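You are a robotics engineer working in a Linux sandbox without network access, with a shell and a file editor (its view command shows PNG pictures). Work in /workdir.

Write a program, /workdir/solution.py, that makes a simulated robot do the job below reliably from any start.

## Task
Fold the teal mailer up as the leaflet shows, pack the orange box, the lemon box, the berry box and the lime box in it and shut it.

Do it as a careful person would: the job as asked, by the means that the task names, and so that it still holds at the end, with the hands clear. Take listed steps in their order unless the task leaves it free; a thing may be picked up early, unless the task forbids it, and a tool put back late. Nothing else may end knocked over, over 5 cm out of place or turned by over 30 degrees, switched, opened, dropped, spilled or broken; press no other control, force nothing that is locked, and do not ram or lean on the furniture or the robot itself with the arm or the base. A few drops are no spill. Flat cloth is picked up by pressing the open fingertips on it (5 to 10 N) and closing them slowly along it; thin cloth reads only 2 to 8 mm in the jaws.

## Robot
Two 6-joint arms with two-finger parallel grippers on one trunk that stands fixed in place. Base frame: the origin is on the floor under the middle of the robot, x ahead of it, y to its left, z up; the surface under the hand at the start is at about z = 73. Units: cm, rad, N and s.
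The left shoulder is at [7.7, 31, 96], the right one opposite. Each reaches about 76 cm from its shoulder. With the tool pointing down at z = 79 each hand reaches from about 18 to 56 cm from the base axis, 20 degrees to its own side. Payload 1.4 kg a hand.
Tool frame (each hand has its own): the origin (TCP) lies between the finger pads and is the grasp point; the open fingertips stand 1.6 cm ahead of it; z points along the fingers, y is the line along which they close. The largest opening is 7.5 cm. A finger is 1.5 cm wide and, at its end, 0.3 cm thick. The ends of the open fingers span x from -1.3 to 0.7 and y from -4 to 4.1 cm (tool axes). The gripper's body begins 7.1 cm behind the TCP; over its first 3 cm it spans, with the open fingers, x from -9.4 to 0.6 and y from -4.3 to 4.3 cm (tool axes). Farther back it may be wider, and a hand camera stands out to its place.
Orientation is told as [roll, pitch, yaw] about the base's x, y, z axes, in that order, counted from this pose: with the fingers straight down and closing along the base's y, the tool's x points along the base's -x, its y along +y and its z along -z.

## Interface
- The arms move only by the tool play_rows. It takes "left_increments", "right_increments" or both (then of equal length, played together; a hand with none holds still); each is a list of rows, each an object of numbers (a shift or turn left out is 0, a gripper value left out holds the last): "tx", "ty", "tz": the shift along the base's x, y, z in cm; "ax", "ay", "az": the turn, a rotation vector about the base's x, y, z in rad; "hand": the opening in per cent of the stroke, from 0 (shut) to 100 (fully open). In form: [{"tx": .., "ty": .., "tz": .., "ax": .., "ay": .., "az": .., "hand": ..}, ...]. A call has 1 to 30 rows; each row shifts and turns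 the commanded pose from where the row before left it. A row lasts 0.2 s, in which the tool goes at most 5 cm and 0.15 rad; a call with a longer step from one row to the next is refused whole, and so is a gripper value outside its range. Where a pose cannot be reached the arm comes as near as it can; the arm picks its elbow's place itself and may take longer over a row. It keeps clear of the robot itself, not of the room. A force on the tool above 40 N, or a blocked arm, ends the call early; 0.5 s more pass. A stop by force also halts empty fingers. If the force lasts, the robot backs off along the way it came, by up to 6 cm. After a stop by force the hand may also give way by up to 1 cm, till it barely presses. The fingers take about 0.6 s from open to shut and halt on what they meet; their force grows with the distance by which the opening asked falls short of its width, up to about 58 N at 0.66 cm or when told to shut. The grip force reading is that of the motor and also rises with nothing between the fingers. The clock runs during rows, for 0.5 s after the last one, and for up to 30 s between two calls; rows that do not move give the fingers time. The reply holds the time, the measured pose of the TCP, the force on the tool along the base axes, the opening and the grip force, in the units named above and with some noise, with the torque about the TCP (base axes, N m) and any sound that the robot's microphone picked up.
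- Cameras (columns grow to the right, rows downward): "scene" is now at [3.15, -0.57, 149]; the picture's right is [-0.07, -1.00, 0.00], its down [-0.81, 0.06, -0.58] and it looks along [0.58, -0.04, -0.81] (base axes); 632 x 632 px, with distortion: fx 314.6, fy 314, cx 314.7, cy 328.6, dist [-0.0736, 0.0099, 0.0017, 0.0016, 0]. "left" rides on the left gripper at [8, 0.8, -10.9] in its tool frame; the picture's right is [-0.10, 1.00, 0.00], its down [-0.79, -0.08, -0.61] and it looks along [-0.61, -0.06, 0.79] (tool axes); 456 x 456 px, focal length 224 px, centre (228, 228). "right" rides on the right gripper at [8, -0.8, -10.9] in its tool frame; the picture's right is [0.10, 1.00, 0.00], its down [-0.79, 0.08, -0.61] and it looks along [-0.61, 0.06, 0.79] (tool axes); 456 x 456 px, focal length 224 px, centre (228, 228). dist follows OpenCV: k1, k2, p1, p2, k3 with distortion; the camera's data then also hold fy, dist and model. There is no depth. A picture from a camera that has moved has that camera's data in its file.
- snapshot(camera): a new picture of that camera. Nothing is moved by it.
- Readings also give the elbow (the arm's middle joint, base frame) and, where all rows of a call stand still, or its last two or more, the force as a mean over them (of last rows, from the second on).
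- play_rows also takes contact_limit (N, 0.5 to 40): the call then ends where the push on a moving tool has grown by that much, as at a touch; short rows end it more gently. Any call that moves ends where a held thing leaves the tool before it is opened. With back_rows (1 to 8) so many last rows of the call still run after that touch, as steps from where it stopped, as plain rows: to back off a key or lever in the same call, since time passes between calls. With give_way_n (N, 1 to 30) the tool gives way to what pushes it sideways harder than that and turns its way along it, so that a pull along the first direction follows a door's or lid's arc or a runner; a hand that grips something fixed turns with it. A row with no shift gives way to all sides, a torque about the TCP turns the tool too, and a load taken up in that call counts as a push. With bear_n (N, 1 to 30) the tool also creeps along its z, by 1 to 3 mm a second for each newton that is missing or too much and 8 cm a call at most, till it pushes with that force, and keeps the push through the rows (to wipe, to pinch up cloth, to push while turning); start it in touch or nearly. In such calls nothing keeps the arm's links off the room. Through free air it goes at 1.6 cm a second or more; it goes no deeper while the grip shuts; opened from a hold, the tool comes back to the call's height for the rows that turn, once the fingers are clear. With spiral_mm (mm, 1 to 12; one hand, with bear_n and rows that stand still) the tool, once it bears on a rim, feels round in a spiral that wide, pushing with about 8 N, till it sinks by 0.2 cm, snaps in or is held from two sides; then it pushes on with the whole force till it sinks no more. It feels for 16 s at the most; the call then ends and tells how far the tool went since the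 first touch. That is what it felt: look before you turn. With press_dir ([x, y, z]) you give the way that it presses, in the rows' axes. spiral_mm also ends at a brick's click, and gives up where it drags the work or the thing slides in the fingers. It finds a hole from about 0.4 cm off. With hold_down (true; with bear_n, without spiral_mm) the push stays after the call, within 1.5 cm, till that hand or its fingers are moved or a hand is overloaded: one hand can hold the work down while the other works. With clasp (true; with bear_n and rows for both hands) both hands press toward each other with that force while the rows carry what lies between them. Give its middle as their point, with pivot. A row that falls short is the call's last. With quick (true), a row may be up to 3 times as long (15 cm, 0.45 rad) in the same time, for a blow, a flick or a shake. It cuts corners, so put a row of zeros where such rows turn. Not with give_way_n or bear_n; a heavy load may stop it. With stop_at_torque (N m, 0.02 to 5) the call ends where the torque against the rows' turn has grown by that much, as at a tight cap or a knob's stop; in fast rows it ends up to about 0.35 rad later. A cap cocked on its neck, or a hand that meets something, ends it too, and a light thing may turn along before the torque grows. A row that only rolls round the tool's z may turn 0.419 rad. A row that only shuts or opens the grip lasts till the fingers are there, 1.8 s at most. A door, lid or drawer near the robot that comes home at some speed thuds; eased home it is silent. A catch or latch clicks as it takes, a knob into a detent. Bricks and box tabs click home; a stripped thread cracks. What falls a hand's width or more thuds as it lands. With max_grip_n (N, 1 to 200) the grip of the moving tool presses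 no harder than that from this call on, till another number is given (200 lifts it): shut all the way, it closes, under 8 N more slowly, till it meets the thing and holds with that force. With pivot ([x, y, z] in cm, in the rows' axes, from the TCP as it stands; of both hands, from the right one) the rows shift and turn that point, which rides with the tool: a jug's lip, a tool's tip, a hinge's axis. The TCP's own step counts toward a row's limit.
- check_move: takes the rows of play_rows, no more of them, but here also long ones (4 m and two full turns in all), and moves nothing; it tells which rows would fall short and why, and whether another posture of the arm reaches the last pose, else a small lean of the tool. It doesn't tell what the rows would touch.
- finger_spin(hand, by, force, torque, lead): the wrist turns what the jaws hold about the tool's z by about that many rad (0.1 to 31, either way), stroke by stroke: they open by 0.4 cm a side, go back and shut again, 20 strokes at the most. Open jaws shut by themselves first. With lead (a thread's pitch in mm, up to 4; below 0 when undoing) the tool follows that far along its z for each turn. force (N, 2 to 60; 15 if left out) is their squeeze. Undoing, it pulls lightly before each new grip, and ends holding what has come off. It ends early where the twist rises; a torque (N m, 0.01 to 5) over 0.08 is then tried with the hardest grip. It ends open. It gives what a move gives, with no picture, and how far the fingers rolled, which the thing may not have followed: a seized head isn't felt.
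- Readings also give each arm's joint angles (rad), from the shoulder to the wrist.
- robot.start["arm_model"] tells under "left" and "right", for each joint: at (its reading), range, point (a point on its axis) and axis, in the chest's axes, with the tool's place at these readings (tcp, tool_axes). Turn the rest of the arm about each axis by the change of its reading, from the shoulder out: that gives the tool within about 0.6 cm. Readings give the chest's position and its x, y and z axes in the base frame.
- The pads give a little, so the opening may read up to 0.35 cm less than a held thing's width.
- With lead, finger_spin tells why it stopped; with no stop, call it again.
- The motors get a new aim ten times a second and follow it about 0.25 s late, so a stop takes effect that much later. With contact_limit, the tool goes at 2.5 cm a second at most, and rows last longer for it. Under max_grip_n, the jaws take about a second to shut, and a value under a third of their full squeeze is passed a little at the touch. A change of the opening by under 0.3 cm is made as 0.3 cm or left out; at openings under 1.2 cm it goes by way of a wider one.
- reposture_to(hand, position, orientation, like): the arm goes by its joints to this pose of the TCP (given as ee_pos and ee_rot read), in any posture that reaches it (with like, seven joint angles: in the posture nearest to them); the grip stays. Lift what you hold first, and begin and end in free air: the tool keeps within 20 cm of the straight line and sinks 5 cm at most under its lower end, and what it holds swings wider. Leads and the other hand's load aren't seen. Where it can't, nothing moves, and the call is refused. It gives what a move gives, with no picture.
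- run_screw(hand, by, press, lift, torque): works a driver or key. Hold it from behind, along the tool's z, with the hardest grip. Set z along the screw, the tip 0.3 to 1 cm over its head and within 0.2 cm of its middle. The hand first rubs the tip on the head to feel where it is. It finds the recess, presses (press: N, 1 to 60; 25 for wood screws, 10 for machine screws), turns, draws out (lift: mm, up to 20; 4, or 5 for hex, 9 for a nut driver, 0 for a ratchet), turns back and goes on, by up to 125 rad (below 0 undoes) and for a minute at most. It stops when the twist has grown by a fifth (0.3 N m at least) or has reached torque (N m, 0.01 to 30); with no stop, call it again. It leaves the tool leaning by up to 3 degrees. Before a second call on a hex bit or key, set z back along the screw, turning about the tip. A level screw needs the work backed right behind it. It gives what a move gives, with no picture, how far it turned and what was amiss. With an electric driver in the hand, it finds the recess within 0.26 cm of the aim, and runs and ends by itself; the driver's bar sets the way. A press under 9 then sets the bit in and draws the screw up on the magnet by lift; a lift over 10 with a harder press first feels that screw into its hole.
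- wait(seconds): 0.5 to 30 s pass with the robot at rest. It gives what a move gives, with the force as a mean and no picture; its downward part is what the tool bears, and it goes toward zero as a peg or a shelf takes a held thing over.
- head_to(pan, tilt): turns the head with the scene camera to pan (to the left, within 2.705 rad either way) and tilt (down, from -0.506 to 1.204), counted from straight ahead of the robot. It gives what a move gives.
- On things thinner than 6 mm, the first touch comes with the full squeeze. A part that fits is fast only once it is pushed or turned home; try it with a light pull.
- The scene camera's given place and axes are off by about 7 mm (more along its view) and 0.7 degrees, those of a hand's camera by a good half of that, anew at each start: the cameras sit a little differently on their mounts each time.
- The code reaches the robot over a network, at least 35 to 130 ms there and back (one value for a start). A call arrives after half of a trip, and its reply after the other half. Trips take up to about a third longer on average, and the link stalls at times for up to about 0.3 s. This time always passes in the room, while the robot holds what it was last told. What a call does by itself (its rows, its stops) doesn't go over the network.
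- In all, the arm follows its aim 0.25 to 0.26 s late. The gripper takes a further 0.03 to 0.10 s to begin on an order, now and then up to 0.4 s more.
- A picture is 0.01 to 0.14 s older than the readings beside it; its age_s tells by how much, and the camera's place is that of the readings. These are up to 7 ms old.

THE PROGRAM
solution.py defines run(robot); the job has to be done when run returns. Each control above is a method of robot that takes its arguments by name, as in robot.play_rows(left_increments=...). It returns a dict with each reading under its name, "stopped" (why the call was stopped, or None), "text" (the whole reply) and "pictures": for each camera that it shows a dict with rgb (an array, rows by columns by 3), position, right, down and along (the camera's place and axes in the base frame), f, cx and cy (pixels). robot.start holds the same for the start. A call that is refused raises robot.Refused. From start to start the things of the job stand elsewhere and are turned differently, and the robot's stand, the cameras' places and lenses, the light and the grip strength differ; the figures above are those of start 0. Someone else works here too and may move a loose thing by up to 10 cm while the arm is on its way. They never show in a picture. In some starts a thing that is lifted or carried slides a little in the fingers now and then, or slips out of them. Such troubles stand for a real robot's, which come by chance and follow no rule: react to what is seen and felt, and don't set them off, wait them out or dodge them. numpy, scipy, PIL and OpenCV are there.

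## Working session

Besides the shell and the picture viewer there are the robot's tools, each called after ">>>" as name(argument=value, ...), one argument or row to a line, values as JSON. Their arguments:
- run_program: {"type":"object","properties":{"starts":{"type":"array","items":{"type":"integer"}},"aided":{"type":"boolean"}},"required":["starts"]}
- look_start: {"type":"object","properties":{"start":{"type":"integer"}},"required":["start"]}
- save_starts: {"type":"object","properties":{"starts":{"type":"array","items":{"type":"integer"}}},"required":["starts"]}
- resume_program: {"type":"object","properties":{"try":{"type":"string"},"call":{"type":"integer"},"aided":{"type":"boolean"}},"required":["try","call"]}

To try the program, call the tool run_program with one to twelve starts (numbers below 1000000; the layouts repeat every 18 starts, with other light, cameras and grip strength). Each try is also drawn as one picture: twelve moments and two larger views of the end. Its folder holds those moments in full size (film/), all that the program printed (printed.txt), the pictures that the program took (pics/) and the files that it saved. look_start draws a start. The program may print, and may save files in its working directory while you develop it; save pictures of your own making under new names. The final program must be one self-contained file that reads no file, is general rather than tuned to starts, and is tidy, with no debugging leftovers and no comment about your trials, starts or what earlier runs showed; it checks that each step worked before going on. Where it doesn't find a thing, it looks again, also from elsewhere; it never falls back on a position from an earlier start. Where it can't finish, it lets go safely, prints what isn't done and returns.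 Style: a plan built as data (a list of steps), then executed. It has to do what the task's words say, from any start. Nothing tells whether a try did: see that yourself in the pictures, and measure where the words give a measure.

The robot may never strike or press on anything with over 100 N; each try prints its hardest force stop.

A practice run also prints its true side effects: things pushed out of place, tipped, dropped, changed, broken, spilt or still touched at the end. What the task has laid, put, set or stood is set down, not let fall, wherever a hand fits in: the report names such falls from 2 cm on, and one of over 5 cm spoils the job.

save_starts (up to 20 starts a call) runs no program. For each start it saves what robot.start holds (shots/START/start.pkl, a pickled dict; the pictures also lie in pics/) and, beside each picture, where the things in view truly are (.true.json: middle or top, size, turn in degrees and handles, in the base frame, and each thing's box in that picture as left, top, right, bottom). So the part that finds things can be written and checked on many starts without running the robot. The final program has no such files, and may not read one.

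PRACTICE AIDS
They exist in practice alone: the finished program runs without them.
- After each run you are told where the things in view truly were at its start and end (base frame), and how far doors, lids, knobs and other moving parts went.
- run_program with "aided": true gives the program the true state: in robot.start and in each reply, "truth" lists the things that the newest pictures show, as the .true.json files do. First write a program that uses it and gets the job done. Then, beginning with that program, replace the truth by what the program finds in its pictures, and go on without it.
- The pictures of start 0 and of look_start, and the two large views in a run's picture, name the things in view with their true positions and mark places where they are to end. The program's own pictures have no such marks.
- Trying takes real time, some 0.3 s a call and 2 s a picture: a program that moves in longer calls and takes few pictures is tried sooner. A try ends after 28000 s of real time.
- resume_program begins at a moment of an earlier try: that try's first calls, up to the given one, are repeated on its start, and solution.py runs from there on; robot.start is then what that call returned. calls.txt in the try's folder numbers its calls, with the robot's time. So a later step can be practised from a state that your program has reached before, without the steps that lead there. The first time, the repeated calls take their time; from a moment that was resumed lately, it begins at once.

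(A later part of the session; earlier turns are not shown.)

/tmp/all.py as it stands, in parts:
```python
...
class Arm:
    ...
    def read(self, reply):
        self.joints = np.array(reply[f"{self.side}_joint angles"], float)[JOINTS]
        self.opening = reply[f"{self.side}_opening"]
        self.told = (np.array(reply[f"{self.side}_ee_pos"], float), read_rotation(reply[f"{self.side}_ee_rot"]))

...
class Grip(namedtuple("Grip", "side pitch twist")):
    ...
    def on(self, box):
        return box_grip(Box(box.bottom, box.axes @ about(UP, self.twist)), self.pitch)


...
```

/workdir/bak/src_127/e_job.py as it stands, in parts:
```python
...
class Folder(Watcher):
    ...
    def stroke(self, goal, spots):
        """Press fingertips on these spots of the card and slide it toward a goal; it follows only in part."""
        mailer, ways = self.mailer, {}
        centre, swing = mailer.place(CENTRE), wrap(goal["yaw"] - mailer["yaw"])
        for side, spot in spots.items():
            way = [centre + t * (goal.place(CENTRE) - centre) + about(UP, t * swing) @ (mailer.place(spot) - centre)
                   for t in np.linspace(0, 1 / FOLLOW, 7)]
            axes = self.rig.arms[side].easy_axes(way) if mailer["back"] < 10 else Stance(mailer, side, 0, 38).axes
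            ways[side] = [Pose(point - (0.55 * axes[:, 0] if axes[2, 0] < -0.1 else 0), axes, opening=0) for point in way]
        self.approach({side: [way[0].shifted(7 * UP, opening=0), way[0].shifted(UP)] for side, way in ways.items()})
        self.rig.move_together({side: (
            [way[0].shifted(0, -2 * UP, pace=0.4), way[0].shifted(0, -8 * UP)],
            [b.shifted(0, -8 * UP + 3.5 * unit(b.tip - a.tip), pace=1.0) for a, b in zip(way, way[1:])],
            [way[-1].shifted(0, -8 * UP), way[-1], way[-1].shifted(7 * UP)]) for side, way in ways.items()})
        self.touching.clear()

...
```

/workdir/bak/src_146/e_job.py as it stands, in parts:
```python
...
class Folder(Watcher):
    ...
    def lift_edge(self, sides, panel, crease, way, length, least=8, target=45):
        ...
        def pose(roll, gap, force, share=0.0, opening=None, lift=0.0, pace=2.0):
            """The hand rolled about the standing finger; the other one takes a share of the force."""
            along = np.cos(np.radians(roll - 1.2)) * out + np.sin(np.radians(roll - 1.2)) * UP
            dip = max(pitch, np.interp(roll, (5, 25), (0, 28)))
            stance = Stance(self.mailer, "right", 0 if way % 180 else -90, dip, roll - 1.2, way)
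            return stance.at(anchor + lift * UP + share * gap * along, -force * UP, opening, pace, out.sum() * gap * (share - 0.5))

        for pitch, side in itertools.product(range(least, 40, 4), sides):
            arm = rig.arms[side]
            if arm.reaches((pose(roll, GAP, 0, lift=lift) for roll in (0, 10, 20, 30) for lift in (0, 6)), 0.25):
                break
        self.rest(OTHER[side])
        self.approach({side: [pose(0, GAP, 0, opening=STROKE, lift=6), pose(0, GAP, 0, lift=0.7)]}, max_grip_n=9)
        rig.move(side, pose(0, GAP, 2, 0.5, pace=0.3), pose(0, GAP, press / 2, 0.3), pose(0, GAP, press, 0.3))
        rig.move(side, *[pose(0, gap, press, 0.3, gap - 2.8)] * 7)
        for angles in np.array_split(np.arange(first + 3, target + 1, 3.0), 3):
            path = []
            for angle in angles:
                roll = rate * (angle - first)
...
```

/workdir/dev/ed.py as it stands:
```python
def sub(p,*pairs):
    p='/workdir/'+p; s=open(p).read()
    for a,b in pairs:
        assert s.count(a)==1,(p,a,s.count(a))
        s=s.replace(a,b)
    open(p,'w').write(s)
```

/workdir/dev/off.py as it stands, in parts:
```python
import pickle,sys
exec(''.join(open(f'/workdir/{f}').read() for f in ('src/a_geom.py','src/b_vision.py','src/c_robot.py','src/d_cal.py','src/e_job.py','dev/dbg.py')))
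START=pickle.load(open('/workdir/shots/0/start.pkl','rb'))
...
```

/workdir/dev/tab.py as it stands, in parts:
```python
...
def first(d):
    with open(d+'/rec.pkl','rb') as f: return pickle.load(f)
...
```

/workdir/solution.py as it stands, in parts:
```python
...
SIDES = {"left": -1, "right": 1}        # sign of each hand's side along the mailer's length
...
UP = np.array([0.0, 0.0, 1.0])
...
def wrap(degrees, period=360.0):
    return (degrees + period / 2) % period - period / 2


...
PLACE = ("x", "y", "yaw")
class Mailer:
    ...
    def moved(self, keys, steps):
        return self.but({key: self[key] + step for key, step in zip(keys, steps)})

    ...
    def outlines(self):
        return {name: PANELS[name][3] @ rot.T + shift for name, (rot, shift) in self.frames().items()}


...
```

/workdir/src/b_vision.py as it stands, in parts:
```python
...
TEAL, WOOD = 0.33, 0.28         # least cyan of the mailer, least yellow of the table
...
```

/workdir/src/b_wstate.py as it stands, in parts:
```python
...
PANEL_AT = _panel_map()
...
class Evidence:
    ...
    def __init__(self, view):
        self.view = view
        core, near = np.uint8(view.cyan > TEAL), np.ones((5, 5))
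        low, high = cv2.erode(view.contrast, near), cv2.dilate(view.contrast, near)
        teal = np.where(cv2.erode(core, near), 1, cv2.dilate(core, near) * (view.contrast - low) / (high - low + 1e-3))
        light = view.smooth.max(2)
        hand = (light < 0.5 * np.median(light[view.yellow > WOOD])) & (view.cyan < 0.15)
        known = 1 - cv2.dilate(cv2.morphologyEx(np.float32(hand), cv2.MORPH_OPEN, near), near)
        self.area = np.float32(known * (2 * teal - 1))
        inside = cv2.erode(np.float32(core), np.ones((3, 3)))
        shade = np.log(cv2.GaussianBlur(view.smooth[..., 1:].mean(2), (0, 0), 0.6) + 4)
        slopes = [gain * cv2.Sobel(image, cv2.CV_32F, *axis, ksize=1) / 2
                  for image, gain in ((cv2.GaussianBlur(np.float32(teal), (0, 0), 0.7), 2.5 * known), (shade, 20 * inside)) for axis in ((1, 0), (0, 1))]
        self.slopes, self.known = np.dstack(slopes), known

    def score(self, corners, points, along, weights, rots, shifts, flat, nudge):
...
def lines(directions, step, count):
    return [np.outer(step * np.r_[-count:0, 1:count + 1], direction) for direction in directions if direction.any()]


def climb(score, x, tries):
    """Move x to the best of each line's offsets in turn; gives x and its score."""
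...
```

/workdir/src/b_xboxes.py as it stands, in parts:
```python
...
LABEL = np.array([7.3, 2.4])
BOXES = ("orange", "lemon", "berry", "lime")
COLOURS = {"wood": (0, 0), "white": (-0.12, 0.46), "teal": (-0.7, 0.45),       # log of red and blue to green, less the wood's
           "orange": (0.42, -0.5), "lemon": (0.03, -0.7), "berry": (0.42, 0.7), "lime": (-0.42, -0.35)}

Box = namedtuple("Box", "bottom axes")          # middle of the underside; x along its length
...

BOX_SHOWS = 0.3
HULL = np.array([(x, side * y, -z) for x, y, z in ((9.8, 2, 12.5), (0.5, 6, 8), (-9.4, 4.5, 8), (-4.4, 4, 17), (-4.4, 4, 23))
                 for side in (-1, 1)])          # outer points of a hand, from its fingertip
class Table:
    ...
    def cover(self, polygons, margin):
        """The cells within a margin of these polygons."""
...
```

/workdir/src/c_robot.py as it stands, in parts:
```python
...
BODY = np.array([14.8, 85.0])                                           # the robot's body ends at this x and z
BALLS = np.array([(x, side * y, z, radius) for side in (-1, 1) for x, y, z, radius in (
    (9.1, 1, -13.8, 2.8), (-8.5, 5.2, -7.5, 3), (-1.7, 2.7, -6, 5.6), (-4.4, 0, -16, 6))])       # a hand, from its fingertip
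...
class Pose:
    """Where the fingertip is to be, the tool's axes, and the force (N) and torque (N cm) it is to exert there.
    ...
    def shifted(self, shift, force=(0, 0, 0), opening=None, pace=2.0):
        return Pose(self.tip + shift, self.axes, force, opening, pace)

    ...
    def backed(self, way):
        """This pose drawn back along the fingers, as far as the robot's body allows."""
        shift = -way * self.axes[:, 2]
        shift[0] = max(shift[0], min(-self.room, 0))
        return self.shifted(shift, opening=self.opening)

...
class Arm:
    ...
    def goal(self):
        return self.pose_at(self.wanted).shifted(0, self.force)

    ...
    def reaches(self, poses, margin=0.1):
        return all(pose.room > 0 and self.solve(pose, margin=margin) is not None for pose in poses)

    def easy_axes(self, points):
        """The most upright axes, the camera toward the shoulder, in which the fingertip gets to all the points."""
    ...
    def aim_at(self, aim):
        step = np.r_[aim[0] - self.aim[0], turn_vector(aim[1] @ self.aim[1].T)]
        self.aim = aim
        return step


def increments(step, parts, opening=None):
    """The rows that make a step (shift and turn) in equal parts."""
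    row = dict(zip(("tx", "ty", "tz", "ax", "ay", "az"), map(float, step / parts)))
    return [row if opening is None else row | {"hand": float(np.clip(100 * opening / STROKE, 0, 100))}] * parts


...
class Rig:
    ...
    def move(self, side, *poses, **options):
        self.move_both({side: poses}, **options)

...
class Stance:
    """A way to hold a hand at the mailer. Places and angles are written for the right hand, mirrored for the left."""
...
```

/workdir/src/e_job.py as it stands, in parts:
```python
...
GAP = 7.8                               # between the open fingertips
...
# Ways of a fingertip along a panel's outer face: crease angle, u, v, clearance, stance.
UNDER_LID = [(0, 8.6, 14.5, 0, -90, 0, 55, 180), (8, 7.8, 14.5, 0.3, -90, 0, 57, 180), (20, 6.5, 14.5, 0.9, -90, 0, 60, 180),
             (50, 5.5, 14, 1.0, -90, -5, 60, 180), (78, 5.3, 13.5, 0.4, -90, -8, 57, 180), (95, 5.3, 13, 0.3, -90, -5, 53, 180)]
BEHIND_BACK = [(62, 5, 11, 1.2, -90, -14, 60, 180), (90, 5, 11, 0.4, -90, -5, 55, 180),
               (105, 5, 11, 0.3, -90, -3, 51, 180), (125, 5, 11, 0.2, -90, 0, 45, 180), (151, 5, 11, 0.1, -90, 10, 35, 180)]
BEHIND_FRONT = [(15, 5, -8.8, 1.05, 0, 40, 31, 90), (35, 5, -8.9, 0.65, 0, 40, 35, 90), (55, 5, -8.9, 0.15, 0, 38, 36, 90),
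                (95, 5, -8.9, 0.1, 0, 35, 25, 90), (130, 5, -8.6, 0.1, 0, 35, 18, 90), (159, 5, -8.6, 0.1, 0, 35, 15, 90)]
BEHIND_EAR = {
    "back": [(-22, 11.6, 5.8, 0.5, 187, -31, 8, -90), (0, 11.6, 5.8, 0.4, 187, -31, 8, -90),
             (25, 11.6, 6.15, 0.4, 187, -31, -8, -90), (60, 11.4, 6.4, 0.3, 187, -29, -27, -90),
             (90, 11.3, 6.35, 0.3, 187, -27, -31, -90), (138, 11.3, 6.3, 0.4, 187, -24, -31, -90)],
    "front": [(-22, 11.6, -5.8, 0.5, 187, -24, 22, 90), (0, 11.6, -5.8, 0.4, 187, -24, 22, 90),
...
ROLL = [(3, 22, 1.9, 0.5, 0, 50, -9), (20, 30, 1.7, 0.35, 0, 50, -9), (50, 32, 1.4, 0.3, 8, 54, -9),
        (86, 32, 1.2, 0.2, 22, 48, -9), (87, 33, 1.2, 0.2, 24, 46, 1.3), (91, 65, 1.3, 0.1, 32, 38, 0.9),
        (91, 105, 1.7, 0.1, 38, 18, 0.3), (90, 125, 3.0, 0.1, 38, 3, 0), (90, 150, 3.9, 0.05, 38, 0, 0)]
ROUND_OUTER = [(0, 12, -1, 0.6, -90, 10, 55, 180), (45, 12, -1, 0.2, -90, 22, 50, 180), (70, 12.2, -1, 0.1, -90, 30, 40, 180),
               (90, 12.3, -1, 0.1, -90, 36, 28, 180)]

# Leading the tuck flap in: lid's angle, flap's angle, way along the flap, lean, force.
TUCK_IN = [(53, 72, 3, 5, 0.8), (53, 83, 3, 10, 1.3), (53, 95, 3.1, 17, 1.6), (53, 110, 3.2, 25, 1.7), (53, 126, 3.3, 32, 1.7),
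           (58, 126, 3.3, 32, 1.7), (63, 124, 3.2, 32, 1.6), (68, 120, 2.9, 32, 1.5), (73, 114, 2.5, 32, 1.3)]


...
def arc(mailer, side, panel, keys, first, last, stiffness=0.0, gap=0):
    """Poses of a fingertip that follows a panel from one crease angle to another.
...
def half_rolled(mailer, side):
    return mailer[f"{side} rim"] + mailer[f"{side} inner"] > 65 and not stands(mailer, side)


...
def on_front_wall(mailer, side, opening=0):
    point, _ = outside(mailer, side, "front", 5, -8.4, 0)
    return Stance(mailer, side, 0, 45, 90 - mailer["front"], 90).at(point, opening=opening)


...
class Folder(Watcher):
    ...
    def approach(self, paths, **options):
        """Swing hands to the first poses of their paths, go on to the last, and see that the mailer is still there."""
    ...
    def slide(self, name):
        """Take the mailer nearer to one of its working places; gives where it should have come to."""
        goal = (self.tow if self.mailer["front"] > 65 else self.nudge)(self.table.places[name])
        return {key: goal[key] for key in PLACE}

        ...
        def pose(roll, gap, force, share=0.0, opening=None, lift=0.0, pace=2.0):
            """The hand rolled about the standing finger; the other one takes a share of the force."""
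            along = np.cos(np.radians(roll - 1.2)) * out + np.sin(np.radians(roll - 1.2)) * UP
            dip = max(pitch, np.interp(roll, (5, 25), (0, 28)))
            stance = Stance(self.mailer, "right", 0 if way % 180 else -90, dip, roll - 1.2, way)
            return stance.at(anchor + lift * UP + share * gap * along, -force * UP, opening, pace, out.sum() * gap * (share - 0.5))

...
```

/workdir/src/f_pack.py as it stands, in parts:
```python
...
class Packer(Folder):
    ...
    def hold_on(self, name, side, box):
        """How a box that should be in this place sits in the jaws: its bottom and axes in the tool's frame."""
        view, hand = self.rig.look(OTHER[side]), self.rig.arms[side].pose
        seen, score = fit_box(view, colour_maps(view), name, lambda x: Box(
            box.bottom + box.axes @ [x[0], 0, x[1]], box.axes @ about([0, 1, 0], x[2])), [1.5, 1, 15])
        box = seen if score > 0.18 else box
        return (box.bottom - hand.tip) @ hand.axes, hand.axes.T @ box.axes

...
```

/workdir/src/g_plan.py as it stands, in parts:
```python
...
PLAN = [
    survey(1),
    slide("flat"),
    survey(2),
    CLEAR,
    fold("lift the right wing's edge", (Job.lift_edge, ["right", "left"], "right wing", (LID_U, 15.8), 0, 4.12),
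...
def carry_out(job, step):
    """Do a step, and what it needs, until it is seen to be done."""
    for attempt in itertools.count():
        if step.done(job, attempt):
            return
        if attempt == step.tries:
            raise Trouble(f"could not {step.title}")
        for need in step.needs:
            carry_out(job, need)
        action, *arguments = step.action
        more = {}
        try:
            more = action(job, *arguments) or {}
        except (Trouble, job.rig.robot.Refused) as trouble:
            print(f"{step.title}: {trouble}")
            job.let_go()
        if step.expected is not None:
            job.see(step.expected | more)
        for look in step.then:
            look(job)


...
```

```bash
cd /workdir; cat src/[a-y]_*.py > /tmp/before.py; cp -r src bak/src_181; cat > dev/wrap.py <<'E'
import glob,io,tokenize
def breaks(src):
    """line -> list of (col, depth, indent, kind)"""
    out={}; stack=[]; prev=None
    for t in tokenize.generate_tokens(io.StringIO(src).readline):
        if t.type in(tokenize.NL,tokenize.COMMENT): continue
        if stack and prev and prev.end[0]==t.start[0] and t.start[1]>prev.end[1]:
            kind=0 if t.string=='for' else 0.2 if prev.string==',' else 0.3 if t.string in('if','else') else 0.5 if t.string in('and','or','+','-','|','&') else None
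            if kind is not None: out.setdefault(t.start[0],[]).append((t.start[1],len(stack),stack[-1],kind))
        if t.type==tokenize.OP and t.string in '([{': stack.append(t.end[1])
        if t.type==tokenize.OP and t.string in ')]}': stack.pop()
        prev=t
    return out
for p in sorted(glob.glob('/workdir/src/*.py')):
    src=open(p).read(); B=breaks(src); L=src.split('\n')
    for n in range(len(L),0,-1):
        l=L[n-1]
        if len(l)<=120: continue
        c=[b for b in B.get(n,[]) if b[0]<=121 and b[2]+len(l)-b[0]<=120 and b[2]<62]
        if not c or '#' in l: print(p[13:],n,l); continue
        col,_,ind,_=min(c,key=lambda b:(b[1]+b[3],-b[0]))
        L[n-1:n]=[l[:col].rstrip(),' '*ind+l[col:]]
    open(p,'w').write('\n'.join(L))
E
python3 - <<'E'
exec(open('/workdir/dev/ed.py').read())
s=open('src/e_job.py').read()
a,b=s.index('UNDER_LID = ['),s.index('BEHIND_EAR = {')
s=s[:a]+'''UNDER_LID = [(0, 8.6, 14.5, 0, -90, 0, 55, 180), (8, 7.8, 14.5, 0.3, -90, 0, 57, 180),
             (20, 6.5, 14.5, 0.9, -90, 0, 60, 180), (50, 5.5, 14, 1.0, -90, -5, 60, 180),
             (78, 5.3, 13.5, 0.4, -90, -8, 57, 180), (95, 5.3, 13, 0.3, -90, -5, 53, 180)]
BEHIND_BACK = [(62, 5, 11, 1.2, -90, -14, 60, 180), (90, 5, 11, 0.4, -90, -5, 55, 180),
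               (105, 5, 11, 0.3, -90, -3, 51, 180), (125, 5, 11, 0.2, -90, 0, 45, 180),
               (151, 5, 11, 0.1, -90, 10, 35, 180)]
BEHIND_FRONT = [(15, 5, -8.8, 1.05, 0, 40, 31, 90), (35, 5, -8.9, 0.65, 0, 40, 35, 90),
                (55, 5, -8.9, 0.15, 0, 38, 36, 90), (95, 5, -8.9, 0.1, 0, 35, 25, 90),
                (130, 5, -8.6, 0.1, 0, 35, 18, 90), (159, 5, -8.6, 0.1, 0, 35, 15, 90)]
'''+s[b:]
a=s.index('ROUND_OUTER = ['); b=s.index('\n\n',a)
s=s[:a]+'''ROUND_OUTER = [(0, 12, -1, 0.6, -90, 10, 55, 180), (45, 12, -1, 0.2, -90, 22, 50, 180),
               (70, 12.2, -1, 0.1, -90, 30, 40, 180), (90, 12.3, -1, 0.1, -90, 36, 28, 180)]'''+s[b:]
a=s.index('TUCK_IN = ['); b=s.index('\n\n',a)
s=s[:a]+'''TUCK_IN = [(53, 72, 3, 5, 0.8), (53, 83, 3, 10, 1.3), (53, 95, 3.1, 17, 1.6), (53, 110, 3.2, 25, 1.7),
           (53, 126, 3.3, 32, 1.7), (58, 126, 3.3, 32, 1.7), (63, 124, 3.2, 32, 1.6), (68, 120, 2.9, 32, 1.5),
           (73, 114, 2.5, 32, 1.3)]'''+s[b:]
open('src/e_job.py','w').write(s)
E
python3 dev/wrap.py; cat src/[a-y]_*.py > /tmp/after.py; python3 -c "
import ast
print(ast.dump(ast.parse(open('/tmp/before.py').read()))==ast.dump(ast.parse(open('/tmp/after.py').read())))"
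```

```text
b_vision.py 123             found = peak & (cyan[:, :-10] > TEAL) & (yellow[:, 10:] > WOOD) & (drop > 0.2 * (contrast[:, :-10] - contrast[:, 10:]))
b_wstate.py 6     """Points along all cut edges and creases: panel's number, flat place, direction, and whether on the panel's crease."""
b_xboxes.py 8 COLOURS = {"wood": (0, 0), "white": (-0.12, 0.46), "teal": (-0.7, 0.45),       # log of red and blue to green, less the wood's
c_robot.py 13     (9.1, 1, -13.8, 2.8), (-8.5, 5.2, -7.5, 3), (-1.7, 2.7, -6, 5.6), (-4.4, 0, -16, 6))])       # a hand, from its fingertip
e_job.py 469         """Keep both wings in and bring the lid down till they are between the side walls; then one hand presses it on."""
e_job.py 246             ways[side] = way, self.rig.arms[side].easy_axes(way) if mailer["back"] < 10 else Stance(mailer, side, 0, 38).axes
e_job.py 110     """The pads on both faces of the right front ear; spot holds the way from its crease, v, and the way off its plane."""
True
```

```bash
cd /workdir; python3 - <<'E'
exec(open('/workdir/dev/ed.py').read())
sub('src/b_vision.py',('''            found = peak & (cyan[:, :-10] > TEAL) & (yellow[:, 10:] > WOOD) & (drop > 0.2 * (contrast[:, :-10] - contrast[:, 10:]))
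''','''            sharp = drop > 0.2 * (contrast[:, :-10] - contrast[:, 10:])
            found = peak & sharp & (cyan[:, :-10] > TEAL) & (yellow[:, 10:] > WOOD)
'''))
sub('src/b_wstate.py',("panel's number, flat place, direction, and whether on the panel's crease.","panel's number, flat place, direction, and whether on its crease."))
sub('src/b_xboxes.py',('''COLOURS = {"wood": (0, 0), "white": (-0.12, 0.46), "teal": (-0.7, 0.45),       # log of red and blue to green, less the wood's
''','''# Logarithms of red and of blue to green, less those of the wood.
COLOURS = {"wood": (0, 0), "white": (-0.12, 0.46), "teal": (-0.7, 0.45),
'''))
sub('src/c_robot.py',('''BALLS = np.array([(x, side * y, z, radius)''','''# A hand's bulk as balls, measured from its fingertip.
BALLS = np.array([(x, side * y, z, radius)'''),('''(-4.4, 0, -16, 6))])       # a hand, from its fingertip''','''(-4.4, 0, -16, 6))])'''))
sub('src/e_job.py',("Keep both wings in and bring the lid down till they are between the side walls; then one hand presses it on.","Keep both wings in and bring the lid down till they are between the side walls; then press it on."),
('''            ways[side] = way, self.rig.arms[side].easy_axes(way) if mailer["back"] < 10 else Stance(mailer, side, 0, 38).axes
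''','''            axes = self.rig.arms[side].easy_axes(way) if mailer["back"] < 10 else Stance(mailer, side, 0, 38).axes
            ways[side] = way, axes
'''),("The pads on both faces of the right front ear; spot holds the way from its crease, v, and the way off its plane.","The pads on both faces of the right front ear; spot: the way from its crease, v, the way off its plane."))
s=open('src/a_geom.py').read()
open('src/a_geom.py','w').write('''"""Fold the teal mailer, pack the four boxes in it and shut it.

The mailer is modelled as rigid panels joined by creases. Its place and crease angles are fitted to the pictures after
every step, and the arms and cameras are calibrated on the flat blank. PLAN, at the end of the file, lists the steps,
each with the test that tells whether it has worked. Units: cm, N and, for creases and stances, degrees.
"""

'''+s)
E
diff -r bak/src_181 src | grep '^>' | cut -c3- | head -170
```

```text
"""Fold the teal mailer, pack the four boxes in it and shut it.

The mailer is modelled as rigid panels joined by creases. Its place and crease angles are fitted to the pictures after
every step, and the arms and cameras are calibrated on the flat blank. PLAN, at the end of the file, lists the steps,
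each with the test that tells whether it has worked. Units: cm, N and, for creases and stances, degrees.
"""

            sharp = drop > 0.2 * (contrast[:, :-10] - contrast[:, 10:])
            found = peak & sharp & (cyan[:, :-10] > TEAL) & (yellow[:, 10:] > WOOD)
    """Points along all cut edges and creases: panel's number, flat place, direction, and whether on its crease."""
    return lambda places: numbers[tuple(np.clip((np.moveaxis(places, -1, 0) + 25) / cell + 0.5, 0,
                                                len(numbers) - 1).astype(int))]
    shared = np.clip((lengths[own] + lengths[other]) / 2 - np.abs(dx * ny - dy * nx), 0,
                     np.minimum(lengths[own], lengths[other]))
                  for image, gain in ((cv2.GaussianBlur(np.float32(teal), (0, 0), 0.7), 2.5 * known),
                                      (shade, 20 * inside)) for axis in ((1, 0), (0, 1))]
    return sum(e.score(corners, points, along, weights, rots, shifts, flat, nudge)
               for e, nudge in zip(evidence, nudges)) - 20 * sunk
    creases = {key: axis[key] + axis.get(key.replace("inner", "rim"), 0) * key.endswith("inner")
               for key in keys[3:] if "rim" not in key}
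    creases = {key: direction / (2.5 if key in ("back", "lid") or "inner" in key else 1)
               for key, direction in creases.items()}
    counter = [axis[a] - axis[b]
               for a, b in (("back", "lid"), ("lid", "tuck"), ("left outer", "left rim"), ("right outer", "right rim"))]
    rough = lines(places, 10, 7) + lines(places, 3,
                                         3) + lines(worked, 6, 20) + lines(places, 1.5, 2) + lines(worked, 2.5, 3)
    return mailer.moved(PLACE,
                        climb(score, np.zeros(3), lines(steps, 2, 4) + lines(steps, 1, 2) + lines(steps, 0.4, 2))[0])
# Logarithms of red and of blue to green, less those of the wood.
COLOURS = {"wood": (0, 0), "white": (-0.12, 0.46), "teal": (-0.7, 0.45),
HULL = np.array([(x, side * y, -z)
                 for x, y, z in ((9.8, 2, 12.5), (0.5, 6, 8), (-9.4, 4.5, 8), (-4.4, 4, 17), (-4.4, 4, 23))
        free = self.top[tuple(np.minimum(np.searchsorted(cells, at), len(cells) - 1)
                              for cells, at in ((self.XS, x), (self.YS, y)))]
# A hand's bulk as balls, measured from its fingertip.
    (9.1, 1, -13.8, 2.8), (-8.5, 5.2, -7.5, 3), (-1.7, 2.7, -6, 5.6), (-4.4, 0, -16, 6))])
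        rows = increments(arm.aim_at(arm.told), 8,
                          arm.opening + 2) + increments(arm.pose.backed(8).tip - arm.pose.tip + 2 * UP, 5)
        fixed = [f"{side} {part}" for side in self.latched
                 for part in ("outer", "rim", "inner", "front ear", "back ear")]
UNDER_LID = [(0, 8.6, 14.5, 0, -90, 0, 55, 180), (8, 7.8, 14.5, 0.3, -90, 0, 57, 180),
             (20, 6.5, 14.5, 0.9, -90, 0, 60, 180), (50, 5.5, 14, 1.0, -90, -5, 60, 180),
             (78, 5.3, 13.5, 0.4, -90, -8, 57, 180), (95, 5.3, 13, 0.3, -90, -5, 53, 180)]
               (105, 5, 11, 0.3, -90, -3, 51, 180), (125, 5, 11, 0.2, -90, 0, 45, 180),
               (151, 5, 11, 0.1, -90, 10, 35, 180)]
BEHIND_FRONT = [(15, 5, -8.8, 1.05, 0, 40, 31, 90), (35, 5, -8.9, 0.65, 0, 40, 35, 90),
                (55, 5, -8.9, 0.15, 0, 38, 36, 90), (95, 5, -8.9, 0.1, 0, 35, 25, 90),
                (130, 5, -8.6, 0.1, 0, 35, 18, 90), (159, 5, -8.6, 0.1, 0, 35, 15, 90)]
ROUND_OUTER = [(0, 12, -1, 0.6, -90, 10, 55, 180), (45, 12, -1, 0.2, -90, 22, 50, 180),
               (70, 12.2, -1, 0.1, -90, 30, 40, 180), (90, 12.3, -1, 0.1, -90, 36, 28, 180)]
TUCK_IN = [(53, 72, 3, 5, 0.8), (53, 83, 3, 10, 1.3), (53, 95, 3.1, 17, 1.6), (53, 110, 3.2, 25, 1.7),
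           (53, 126, 3.3, 32, 1.7), (58, 126, 3.3, 32, 1.7), (63, 124, 3.2, 32, 1.6), (68, 120, 2.9, 32, 1.5),
           (73, 114, 2.5, 32, 1.3)]
    return Pose(rot @ rot0.T @ (pose.tip - shift0) + shift, rot @ rot0.T @ pose.axes, opening=pose.opening,
                pace=pose.pace)
    """The pads on both faces of the right front ear; spot: the way from its crease, v, the way off its plane."""
                            + [goal.shifted(0.4 * UP), goal.shifted(0.4 * UP).backed(3),
                               goal.shifted(2.5 * UP).backed(8)]
        ways = {side: [Pose(point - (0.55 * axes[:, 0] if axes[2, 0] < -0.1 else 0), axes, opening=0)
                       for point in points]
        side = max(SIDES,
                   key=lambda side: (arms[side].reaches([on_front_wall(mailer, side)]), not half_rolled(mailer, side),
            spots = {side: CENTRE + min(11, on_card(sign * across) - 1.5) * sign * across
                     for side, sign in SIDES.items()}
            way = [centre + t * shift + about(UP, t * swing) @ (mailer.place(spot) - centre)
                   for t in np.linspace(0, 1 / FOLLOW, 7)]
            axes = self.rig.arms[side].easy_axes(way) if mailer["back"] < 10 else Stance(mailer, side, 0, 38).axes
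            ways[side] = way, axes
            return stance.at(anchor + lift * UP + share * gap * along, -force * UP, opening, pace,
                             out.sum() * gap * (share - 0.5))
            arm, poses = rig.arms[side], [pose(roll, GAP, 0, lift=lift)
                                          for roll, lift in ((0, 0), (0, 6), (15, 4), (30, 0))]
        rig.move(side, pose(roll, gap, press), pose(roll, GAP, 6, 0, STROKE), pose(roll, GAP, 3),
                 pose(roll, GAP, 0, lift=0.5),
            rig.move("right", *(ear_grip(mailer, angle, np.interp(angle, (55, 100), (ear, -8)))
                                for angle in np.linspace(0, 100, 14)[1:]))
            way, keys = arc(mailer, side, f"{side} outer", ROUND_OUTER, mailer[f"{side} outer"] - 15, 90, 0.1,
                            -3.3), ROLL[6:]
                rig.move(side, *(flap_grip(mailer.but({wing: angle}), side, wing)
                                 for angle in np.linspace(angle, 100, 8)[1:]))
            rig.move(side, *(over_wing(mailer, side, angle, lid, 0.1, 4.6 * (angle < 108), 1.6)
                             for angle in np.linspace(angle, 150, 14)))
            rig.move(side, *(over_wing(mailer, side, angle, lid, 0.1, 4.6 * (angle < 108)) for angle in (130, 110, 95)),
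                     last, last.shifted(aside))
            return [flap_grip(mailer.but({"lid": lid, "tuck": tuck}), "right", "tuck")
                    for lid, tuck in np.linspace(first, last, 10)]
        """Keep both wings in and bring the lid down till they are between the side walls; then press it on."""
                              *(over_wing(mailer, side, 94, angle, 0.1, 0, 0.5)
                                for angle in np.linspace(lid, 58, 10)[1:])]
        rig.move("left", off["left"], off["left"].shifted(aside["left"] + 2 * UP), taking.shifted(3 * UP, opening=0),
                 taking,
        self.approach({"right": [first.shifted(mailer.axes @ [5, 0, 6], opening=first.opening), first.shifted(3 * UP),
                                 first]})
        self.rig.move("left", *(on_lid(mailer, max(angle, lid), u, force)
                                for angle, force in ((76, 1.5), (83, 2), (90, 4), (90, 6))))
        return self.table.cover(polygons,
                                0) | self.table.cover([o for stop in way for o in stop.outlines().values()], 2)
        grips = (Grip(side, pitch, twist + half)
                 for side, twist, pitch, half in itertools.product(sides, twists, pitches, (0, 180)))
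        others = [footprint(other, (1, 2.5))
                  for key, other in self.boxes.items() if key != name and key not in self.packed]
        spots = [spot for spot in spots
                 if free[self.table.cover([footprint(spot, (0.7, 0.7))], 0)].all() and any(self.grips(spot))]
        rig.move(side, *level_way(arm, over(19 * sign, -1.5, CARRY)), over(14 * sign, -1.5, 6.4),
                 over(entry, -1, 6.4, 3), holding=True)
        offset, attitude = self.hold_on(name, side,
                                        Box(arm.pose.tip + arm.pose.axes @ offset, arm.pose.axes @ attitude))
        self.release(side, over(u, BACK, drop), 3.7, over(u - tilt / 28, BACK, drop + 2.5, 1),
                     over(u - tilt / 28, -2, drop + 7))
        if self.row and self.row[-1] > (WING_ROOM if len(self.row) == len(BOXES)
                                        else BERTHS[len(self.row)][1] - BOX[1] - 0.4):
    return max(abs(mailer["x"] - place["x"]), abs(mailer["y"] - place["y"]),
               abs(wrap(mailer["yaw"] - place["yaw"])) / 3)
        ends = [Pose(p.tip, about(UP, heading[1] - yaw) @ p.axes)
                for p, yaw in ((first, heading[0]), (last, heading[2]))]
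ROW = Step("close up the packed boxes", (Job.close_row,), lambda job, tried: tried > 5 or not job.stray(), {}, (), 6,
           (Job.look_inside,))
             lambda job, tried: job.latched or tried and at_least({"front": 80, "back": 79}, 2)(job, tried),
             {"front": 86, "back": 84})
EAR = Step("lift the right front ear's edge",
           (Job.lift_edge, ["right"], "right front ear", (EAR_U, -6.75), 0, 4.45, 8, 42),
           lambda job, _: "right front ear" in job.lifted or job.mailer["right front ear"] > 13,
           {"right front ear": 15},
LOWER = fold("lower the lid", (Job.lower_lid,), {"lid": 33}, {"lid": 38, "left wing": 88, "right wing": 88},
             (slide("upright"),))
    fold("raise the back wall", (Job.raise_back,), {"back": 52}, {"back": 85, "lid": 0, "right wing": 18},
         (slide("flat", 2),)),
    fold("raise the front wall", (Job.raise_front,), {"front": 25}, {"front": 52, "right front ear": 10},
         (slide("upright"), EAR)),
    Step("flatten the right wing", (Job.flatten_wing,), lambda job, _: job.mailer["right wing"] < 11,
         {"right wing": 3, "back": 84},
```

```bash
cd /workdir; python3 - <<'E'
exec(open('/workdir/dev/ed.py').read())
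sub('src/b_wstate.py',
('''    return lambda places: numbers[tuple(np.clip((np.moveaxis(places, -1, 0) + 25) / cell + 0.5, 0,
                                                len(numbers) - 1).astype(int))]
''','''    return lambda places: numbers[tuple(np.clip((places.T + 25) / cell + 0.5, 0, len(numbers) - 1).astype(int))]
'''),
('''        slopes = [gain * cv2.Sobel(image, cv2.CV_32F, *axis, ksize=1) / 2
                  for image, gain in ((cv2.GaussianBlur(np.float32(teal), (0, 0), 0.7), 2.5 * known),
                                      (shade, 20 * inside)) for axis in ((1, 0), (0, 1))]
''','''        images = (cv2.GaussianBlur(np.float32(teal), (0, 0), 0.7), 2.5 * known), (shade, 20 * inside)
        slopes = [gain * cv2.Sobel(image, cv2.CV_32F, *axis, ksize=1) / 2
                  for image, gain in images for axis in ((1, 0), (0, 1))]
'''),
('''    counter = [axis[a] - axis[b]
               for a, b in (("back", "lid"), ("lid", "tuck"), ("left outer", "left rim"), ("right outer", "right rim"))]
''','''    pairs = ("back", "lid"), ("lid", "tuck"), ("left outer", "left rim"), ("right outer", "right rim")
    counter = [axis[a] - axis[b] for a, b in pairs]
'''),
('''    rough = lines(places, 10, 7) + lines(places, 3,
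                                         3) + lines(worked, 6, 20) + lines(places, 1.5, 2) + lines(worked, 2.5, 3)
''','''    rough = (lines(places, 10, 7) + lines(places, 3, 3) + lines(worked, 6, 20)
             + lines(places, 1.5, 2) + lines(worked, 2.5, 3))
'''),
('''    return mailer.moved(PLACE,
                        climb(score, np.zeros(3), lines(steps, 2, 4) + lines(steps, 1, 2) + lines(steps, 0.4, 2))[0])
''','''    x, _ = climb(score, np.zeros(3), lines(steps, 2, 4) + lines(steps, 1, 2) + lines(steps, 0.4, 2))
    return mailer.moved(PLACE, x)
'''))
sub('src/b_xboxes.py',
('''HULL = np.array([(x, side * y, -z)
                 for x, y, z in ((9.8, 2, 12.5), (0.5, 6, 8), (-9.4, 4.5, 8), (-4.4, 4, 17), (-4.4, 4, 23))
                 for side in (-1, 1)])          # outer points of a hand, from its fingertip
''','''# Outer points of a hand, measured from its fingertip.
HULL = np.array([(x, side * y, -z) for side in (-1, 1) for x, y, z in (
    (9.8, 2, 12.5), (0.5, 6, 8), (-9.4, 4.5, 8), (-4.4, 4, 17), (-4.4, 4, 23))])
'''),
('''BOX_SHOWS = 0.3
''',''),
('''BOXES = ("orange", "lemon", "berry", "lime")
''','''BOXES = ("orange", "lemon", "berry", "lime")
BOX_SHOWS = 0.3         # least score of a box in a picture
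'''))
sub('src/c_robot.py',
('''        rows = increments(arm.aim_at(arm.told), 8,
                          arm.opening + 2) + increments(arm.pose.backed(8).tip - arm.pose.tip + 2 * UP, 5)
''','''        rows = increments(arm.aim_at(arm.told), 8, arm.opening + 2)
        rows += increments(arm.pose.backed(8).tip - arm.pose.tip + 2 * UP, 5)
'''))
sub('src/e_job.py',
('''    return Pose(rot @ rot0.T @ (pose.tip - shift0) + shift, rot @ rot0.T @ pose.axes, opening=pose.opening,
                pace=pose.pace)
''','''    swing = rot @ rot0.T
    return Pose(swing @ (pose.tip - shift0) + shift, swing @ pose.axes, opening=pose.opening, pace=pose.pace)
'''),
('''        side = max(SIDES,
                   key=lambda side: (arms[side].reaches([on_front_wall(mailer, side)]), not half_rolled(mailer, side),
                                            SIDES[side] * wrap(mailer["yaw"] - goal["yaw"])))
''','''        side = max(SIDES, key=lambda side: (arms[side].reaches([on_front_wall(mailer, side)]),
                                            not half_rolled(mailer, side),
                                            SIDES[side] * wrap(mailer["yaw"] - goal["yaw"])))
'''),
('''            arm, poses = rig.arms[side], [pose(roll, GAP, 0, lift=lift)
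                                          for roll, lift in ((0, 0), (0, 6), (15, 4), (30, 0))]
''','''            arm = rig.arms[side]
            poses = [pose(roll, GAP, 0, lift=lift) for roll, lift in ((0, 0), (0, 6), (15, 4), (30, 0))]
'''),
('''                 pose(roll, GAP, 0, lift=0.5),
                 pose(roll''','''                 pose(roll, GAP, 0, lift=0.5), pose(roll'''),
('''            way, keys = arc(mailer, side, f"{side} outer", ROUND_OUTER, mailer[f"{side} outer"] - 15, 90, 0.1,
                            -3.3), ROLL[6:]
''','''            outer, keys = f"{side} outer", ROLL[6:]
            way = arc(mailer, side, outer, ROUND_OUTER, mailer[outer] - 15, 90, 0.1, -3.3)
'''),
('''        rig.move("left", off["left"], off["left"].shifted(aside["left"] + 2 * UP), taking.shifted(3 * UP, opening=0),
                 taking,
                 on_lid''','''        rig.move("left", off["left"], off["left"].shifted(aside["left"] + 2 * UP),
                 taking.shifted(3 * UP, opening=0), taking, on_lid'''),
('''        self.approach({"right": [first.shifted(mailer.axes @ [5, 0, 6], opening=first.opening), first.shifted(3 * UP),
                                 first]})
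''','''        above = first.shifted(mailer.axes @ [5, 0, 6], opening=first.opening)
        self.approach({"right": [above, first.shifted(3 * UP), first]})
'''))
sub('src/f_pack.py',
('''        return self.table.cover(polygons,
                                0) | self.table.cover([o for stop in way for o in stop.outlines().values()], 2)
''','''        swept = [outline for stop in way for outline in stop.outlines().values()]
        return self.table.cover(polygons, 0) | self.table.cover(swept, 2)
'''),
('''        offset, attitude = self.hold_on(name, side,
                                        Box(arm.pose.tip + arm.pose.axes @ offset, arm.pose.axes @ attitude))
''','''        box = Box(arm.pose.tip + arm.pose.axes @ offset, arm.pose.axes @ attitude)
        offset, attitude = self.hold_on(name, side, box)
'''))
sub('src/g_plan.py',
('''           {"right front ear": 15},
           (slide("upright", 2),), 12)''','''           {"right front ear": 15}, (slide("upright", 2),), 12)'''),
('''         {"right wing": 3, "back": 84},
         (slide("upright"),)),''','''         {"right wing": 3, "back": 84}, (slide("upright"),)),'''),
('''        action, *arguments = step.action
        more = {}
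''','''        action, *arguments = step.action
        more = {}
'''))
E
cat src/[a-y]_*.py > solution.py; python3 -c "
import solution as s, numpy as np
print(len(s.PLAN), s.PANEL_AT(np.array([[0.,0.],[0,12.],[15,0]])), s.PANEL_AT(np.zeros((0,2))))"; grep -c '.\{121,\}' solution.py; wc -l solution.py; grep -n -i 'truth\|start \|trial\|debug\|open(' solution.py
```

```text
26 [ 0  3 15] []
0
2109 solution.py
683:MIDDLE = np.array([0.6, 0.6, 1.6, 0.9, 1.57, 0.0])                      # a posture to start searches from
1959:    poses = [arm.pose_at(start + share * (end - start)) for share in np.linspace(0, 1, 7)[1:]]
```

```bash
cd /workdir; cp -r src bak/src_181b; cp solution.py bak/solution_181.py
```

```text
(no output)
```

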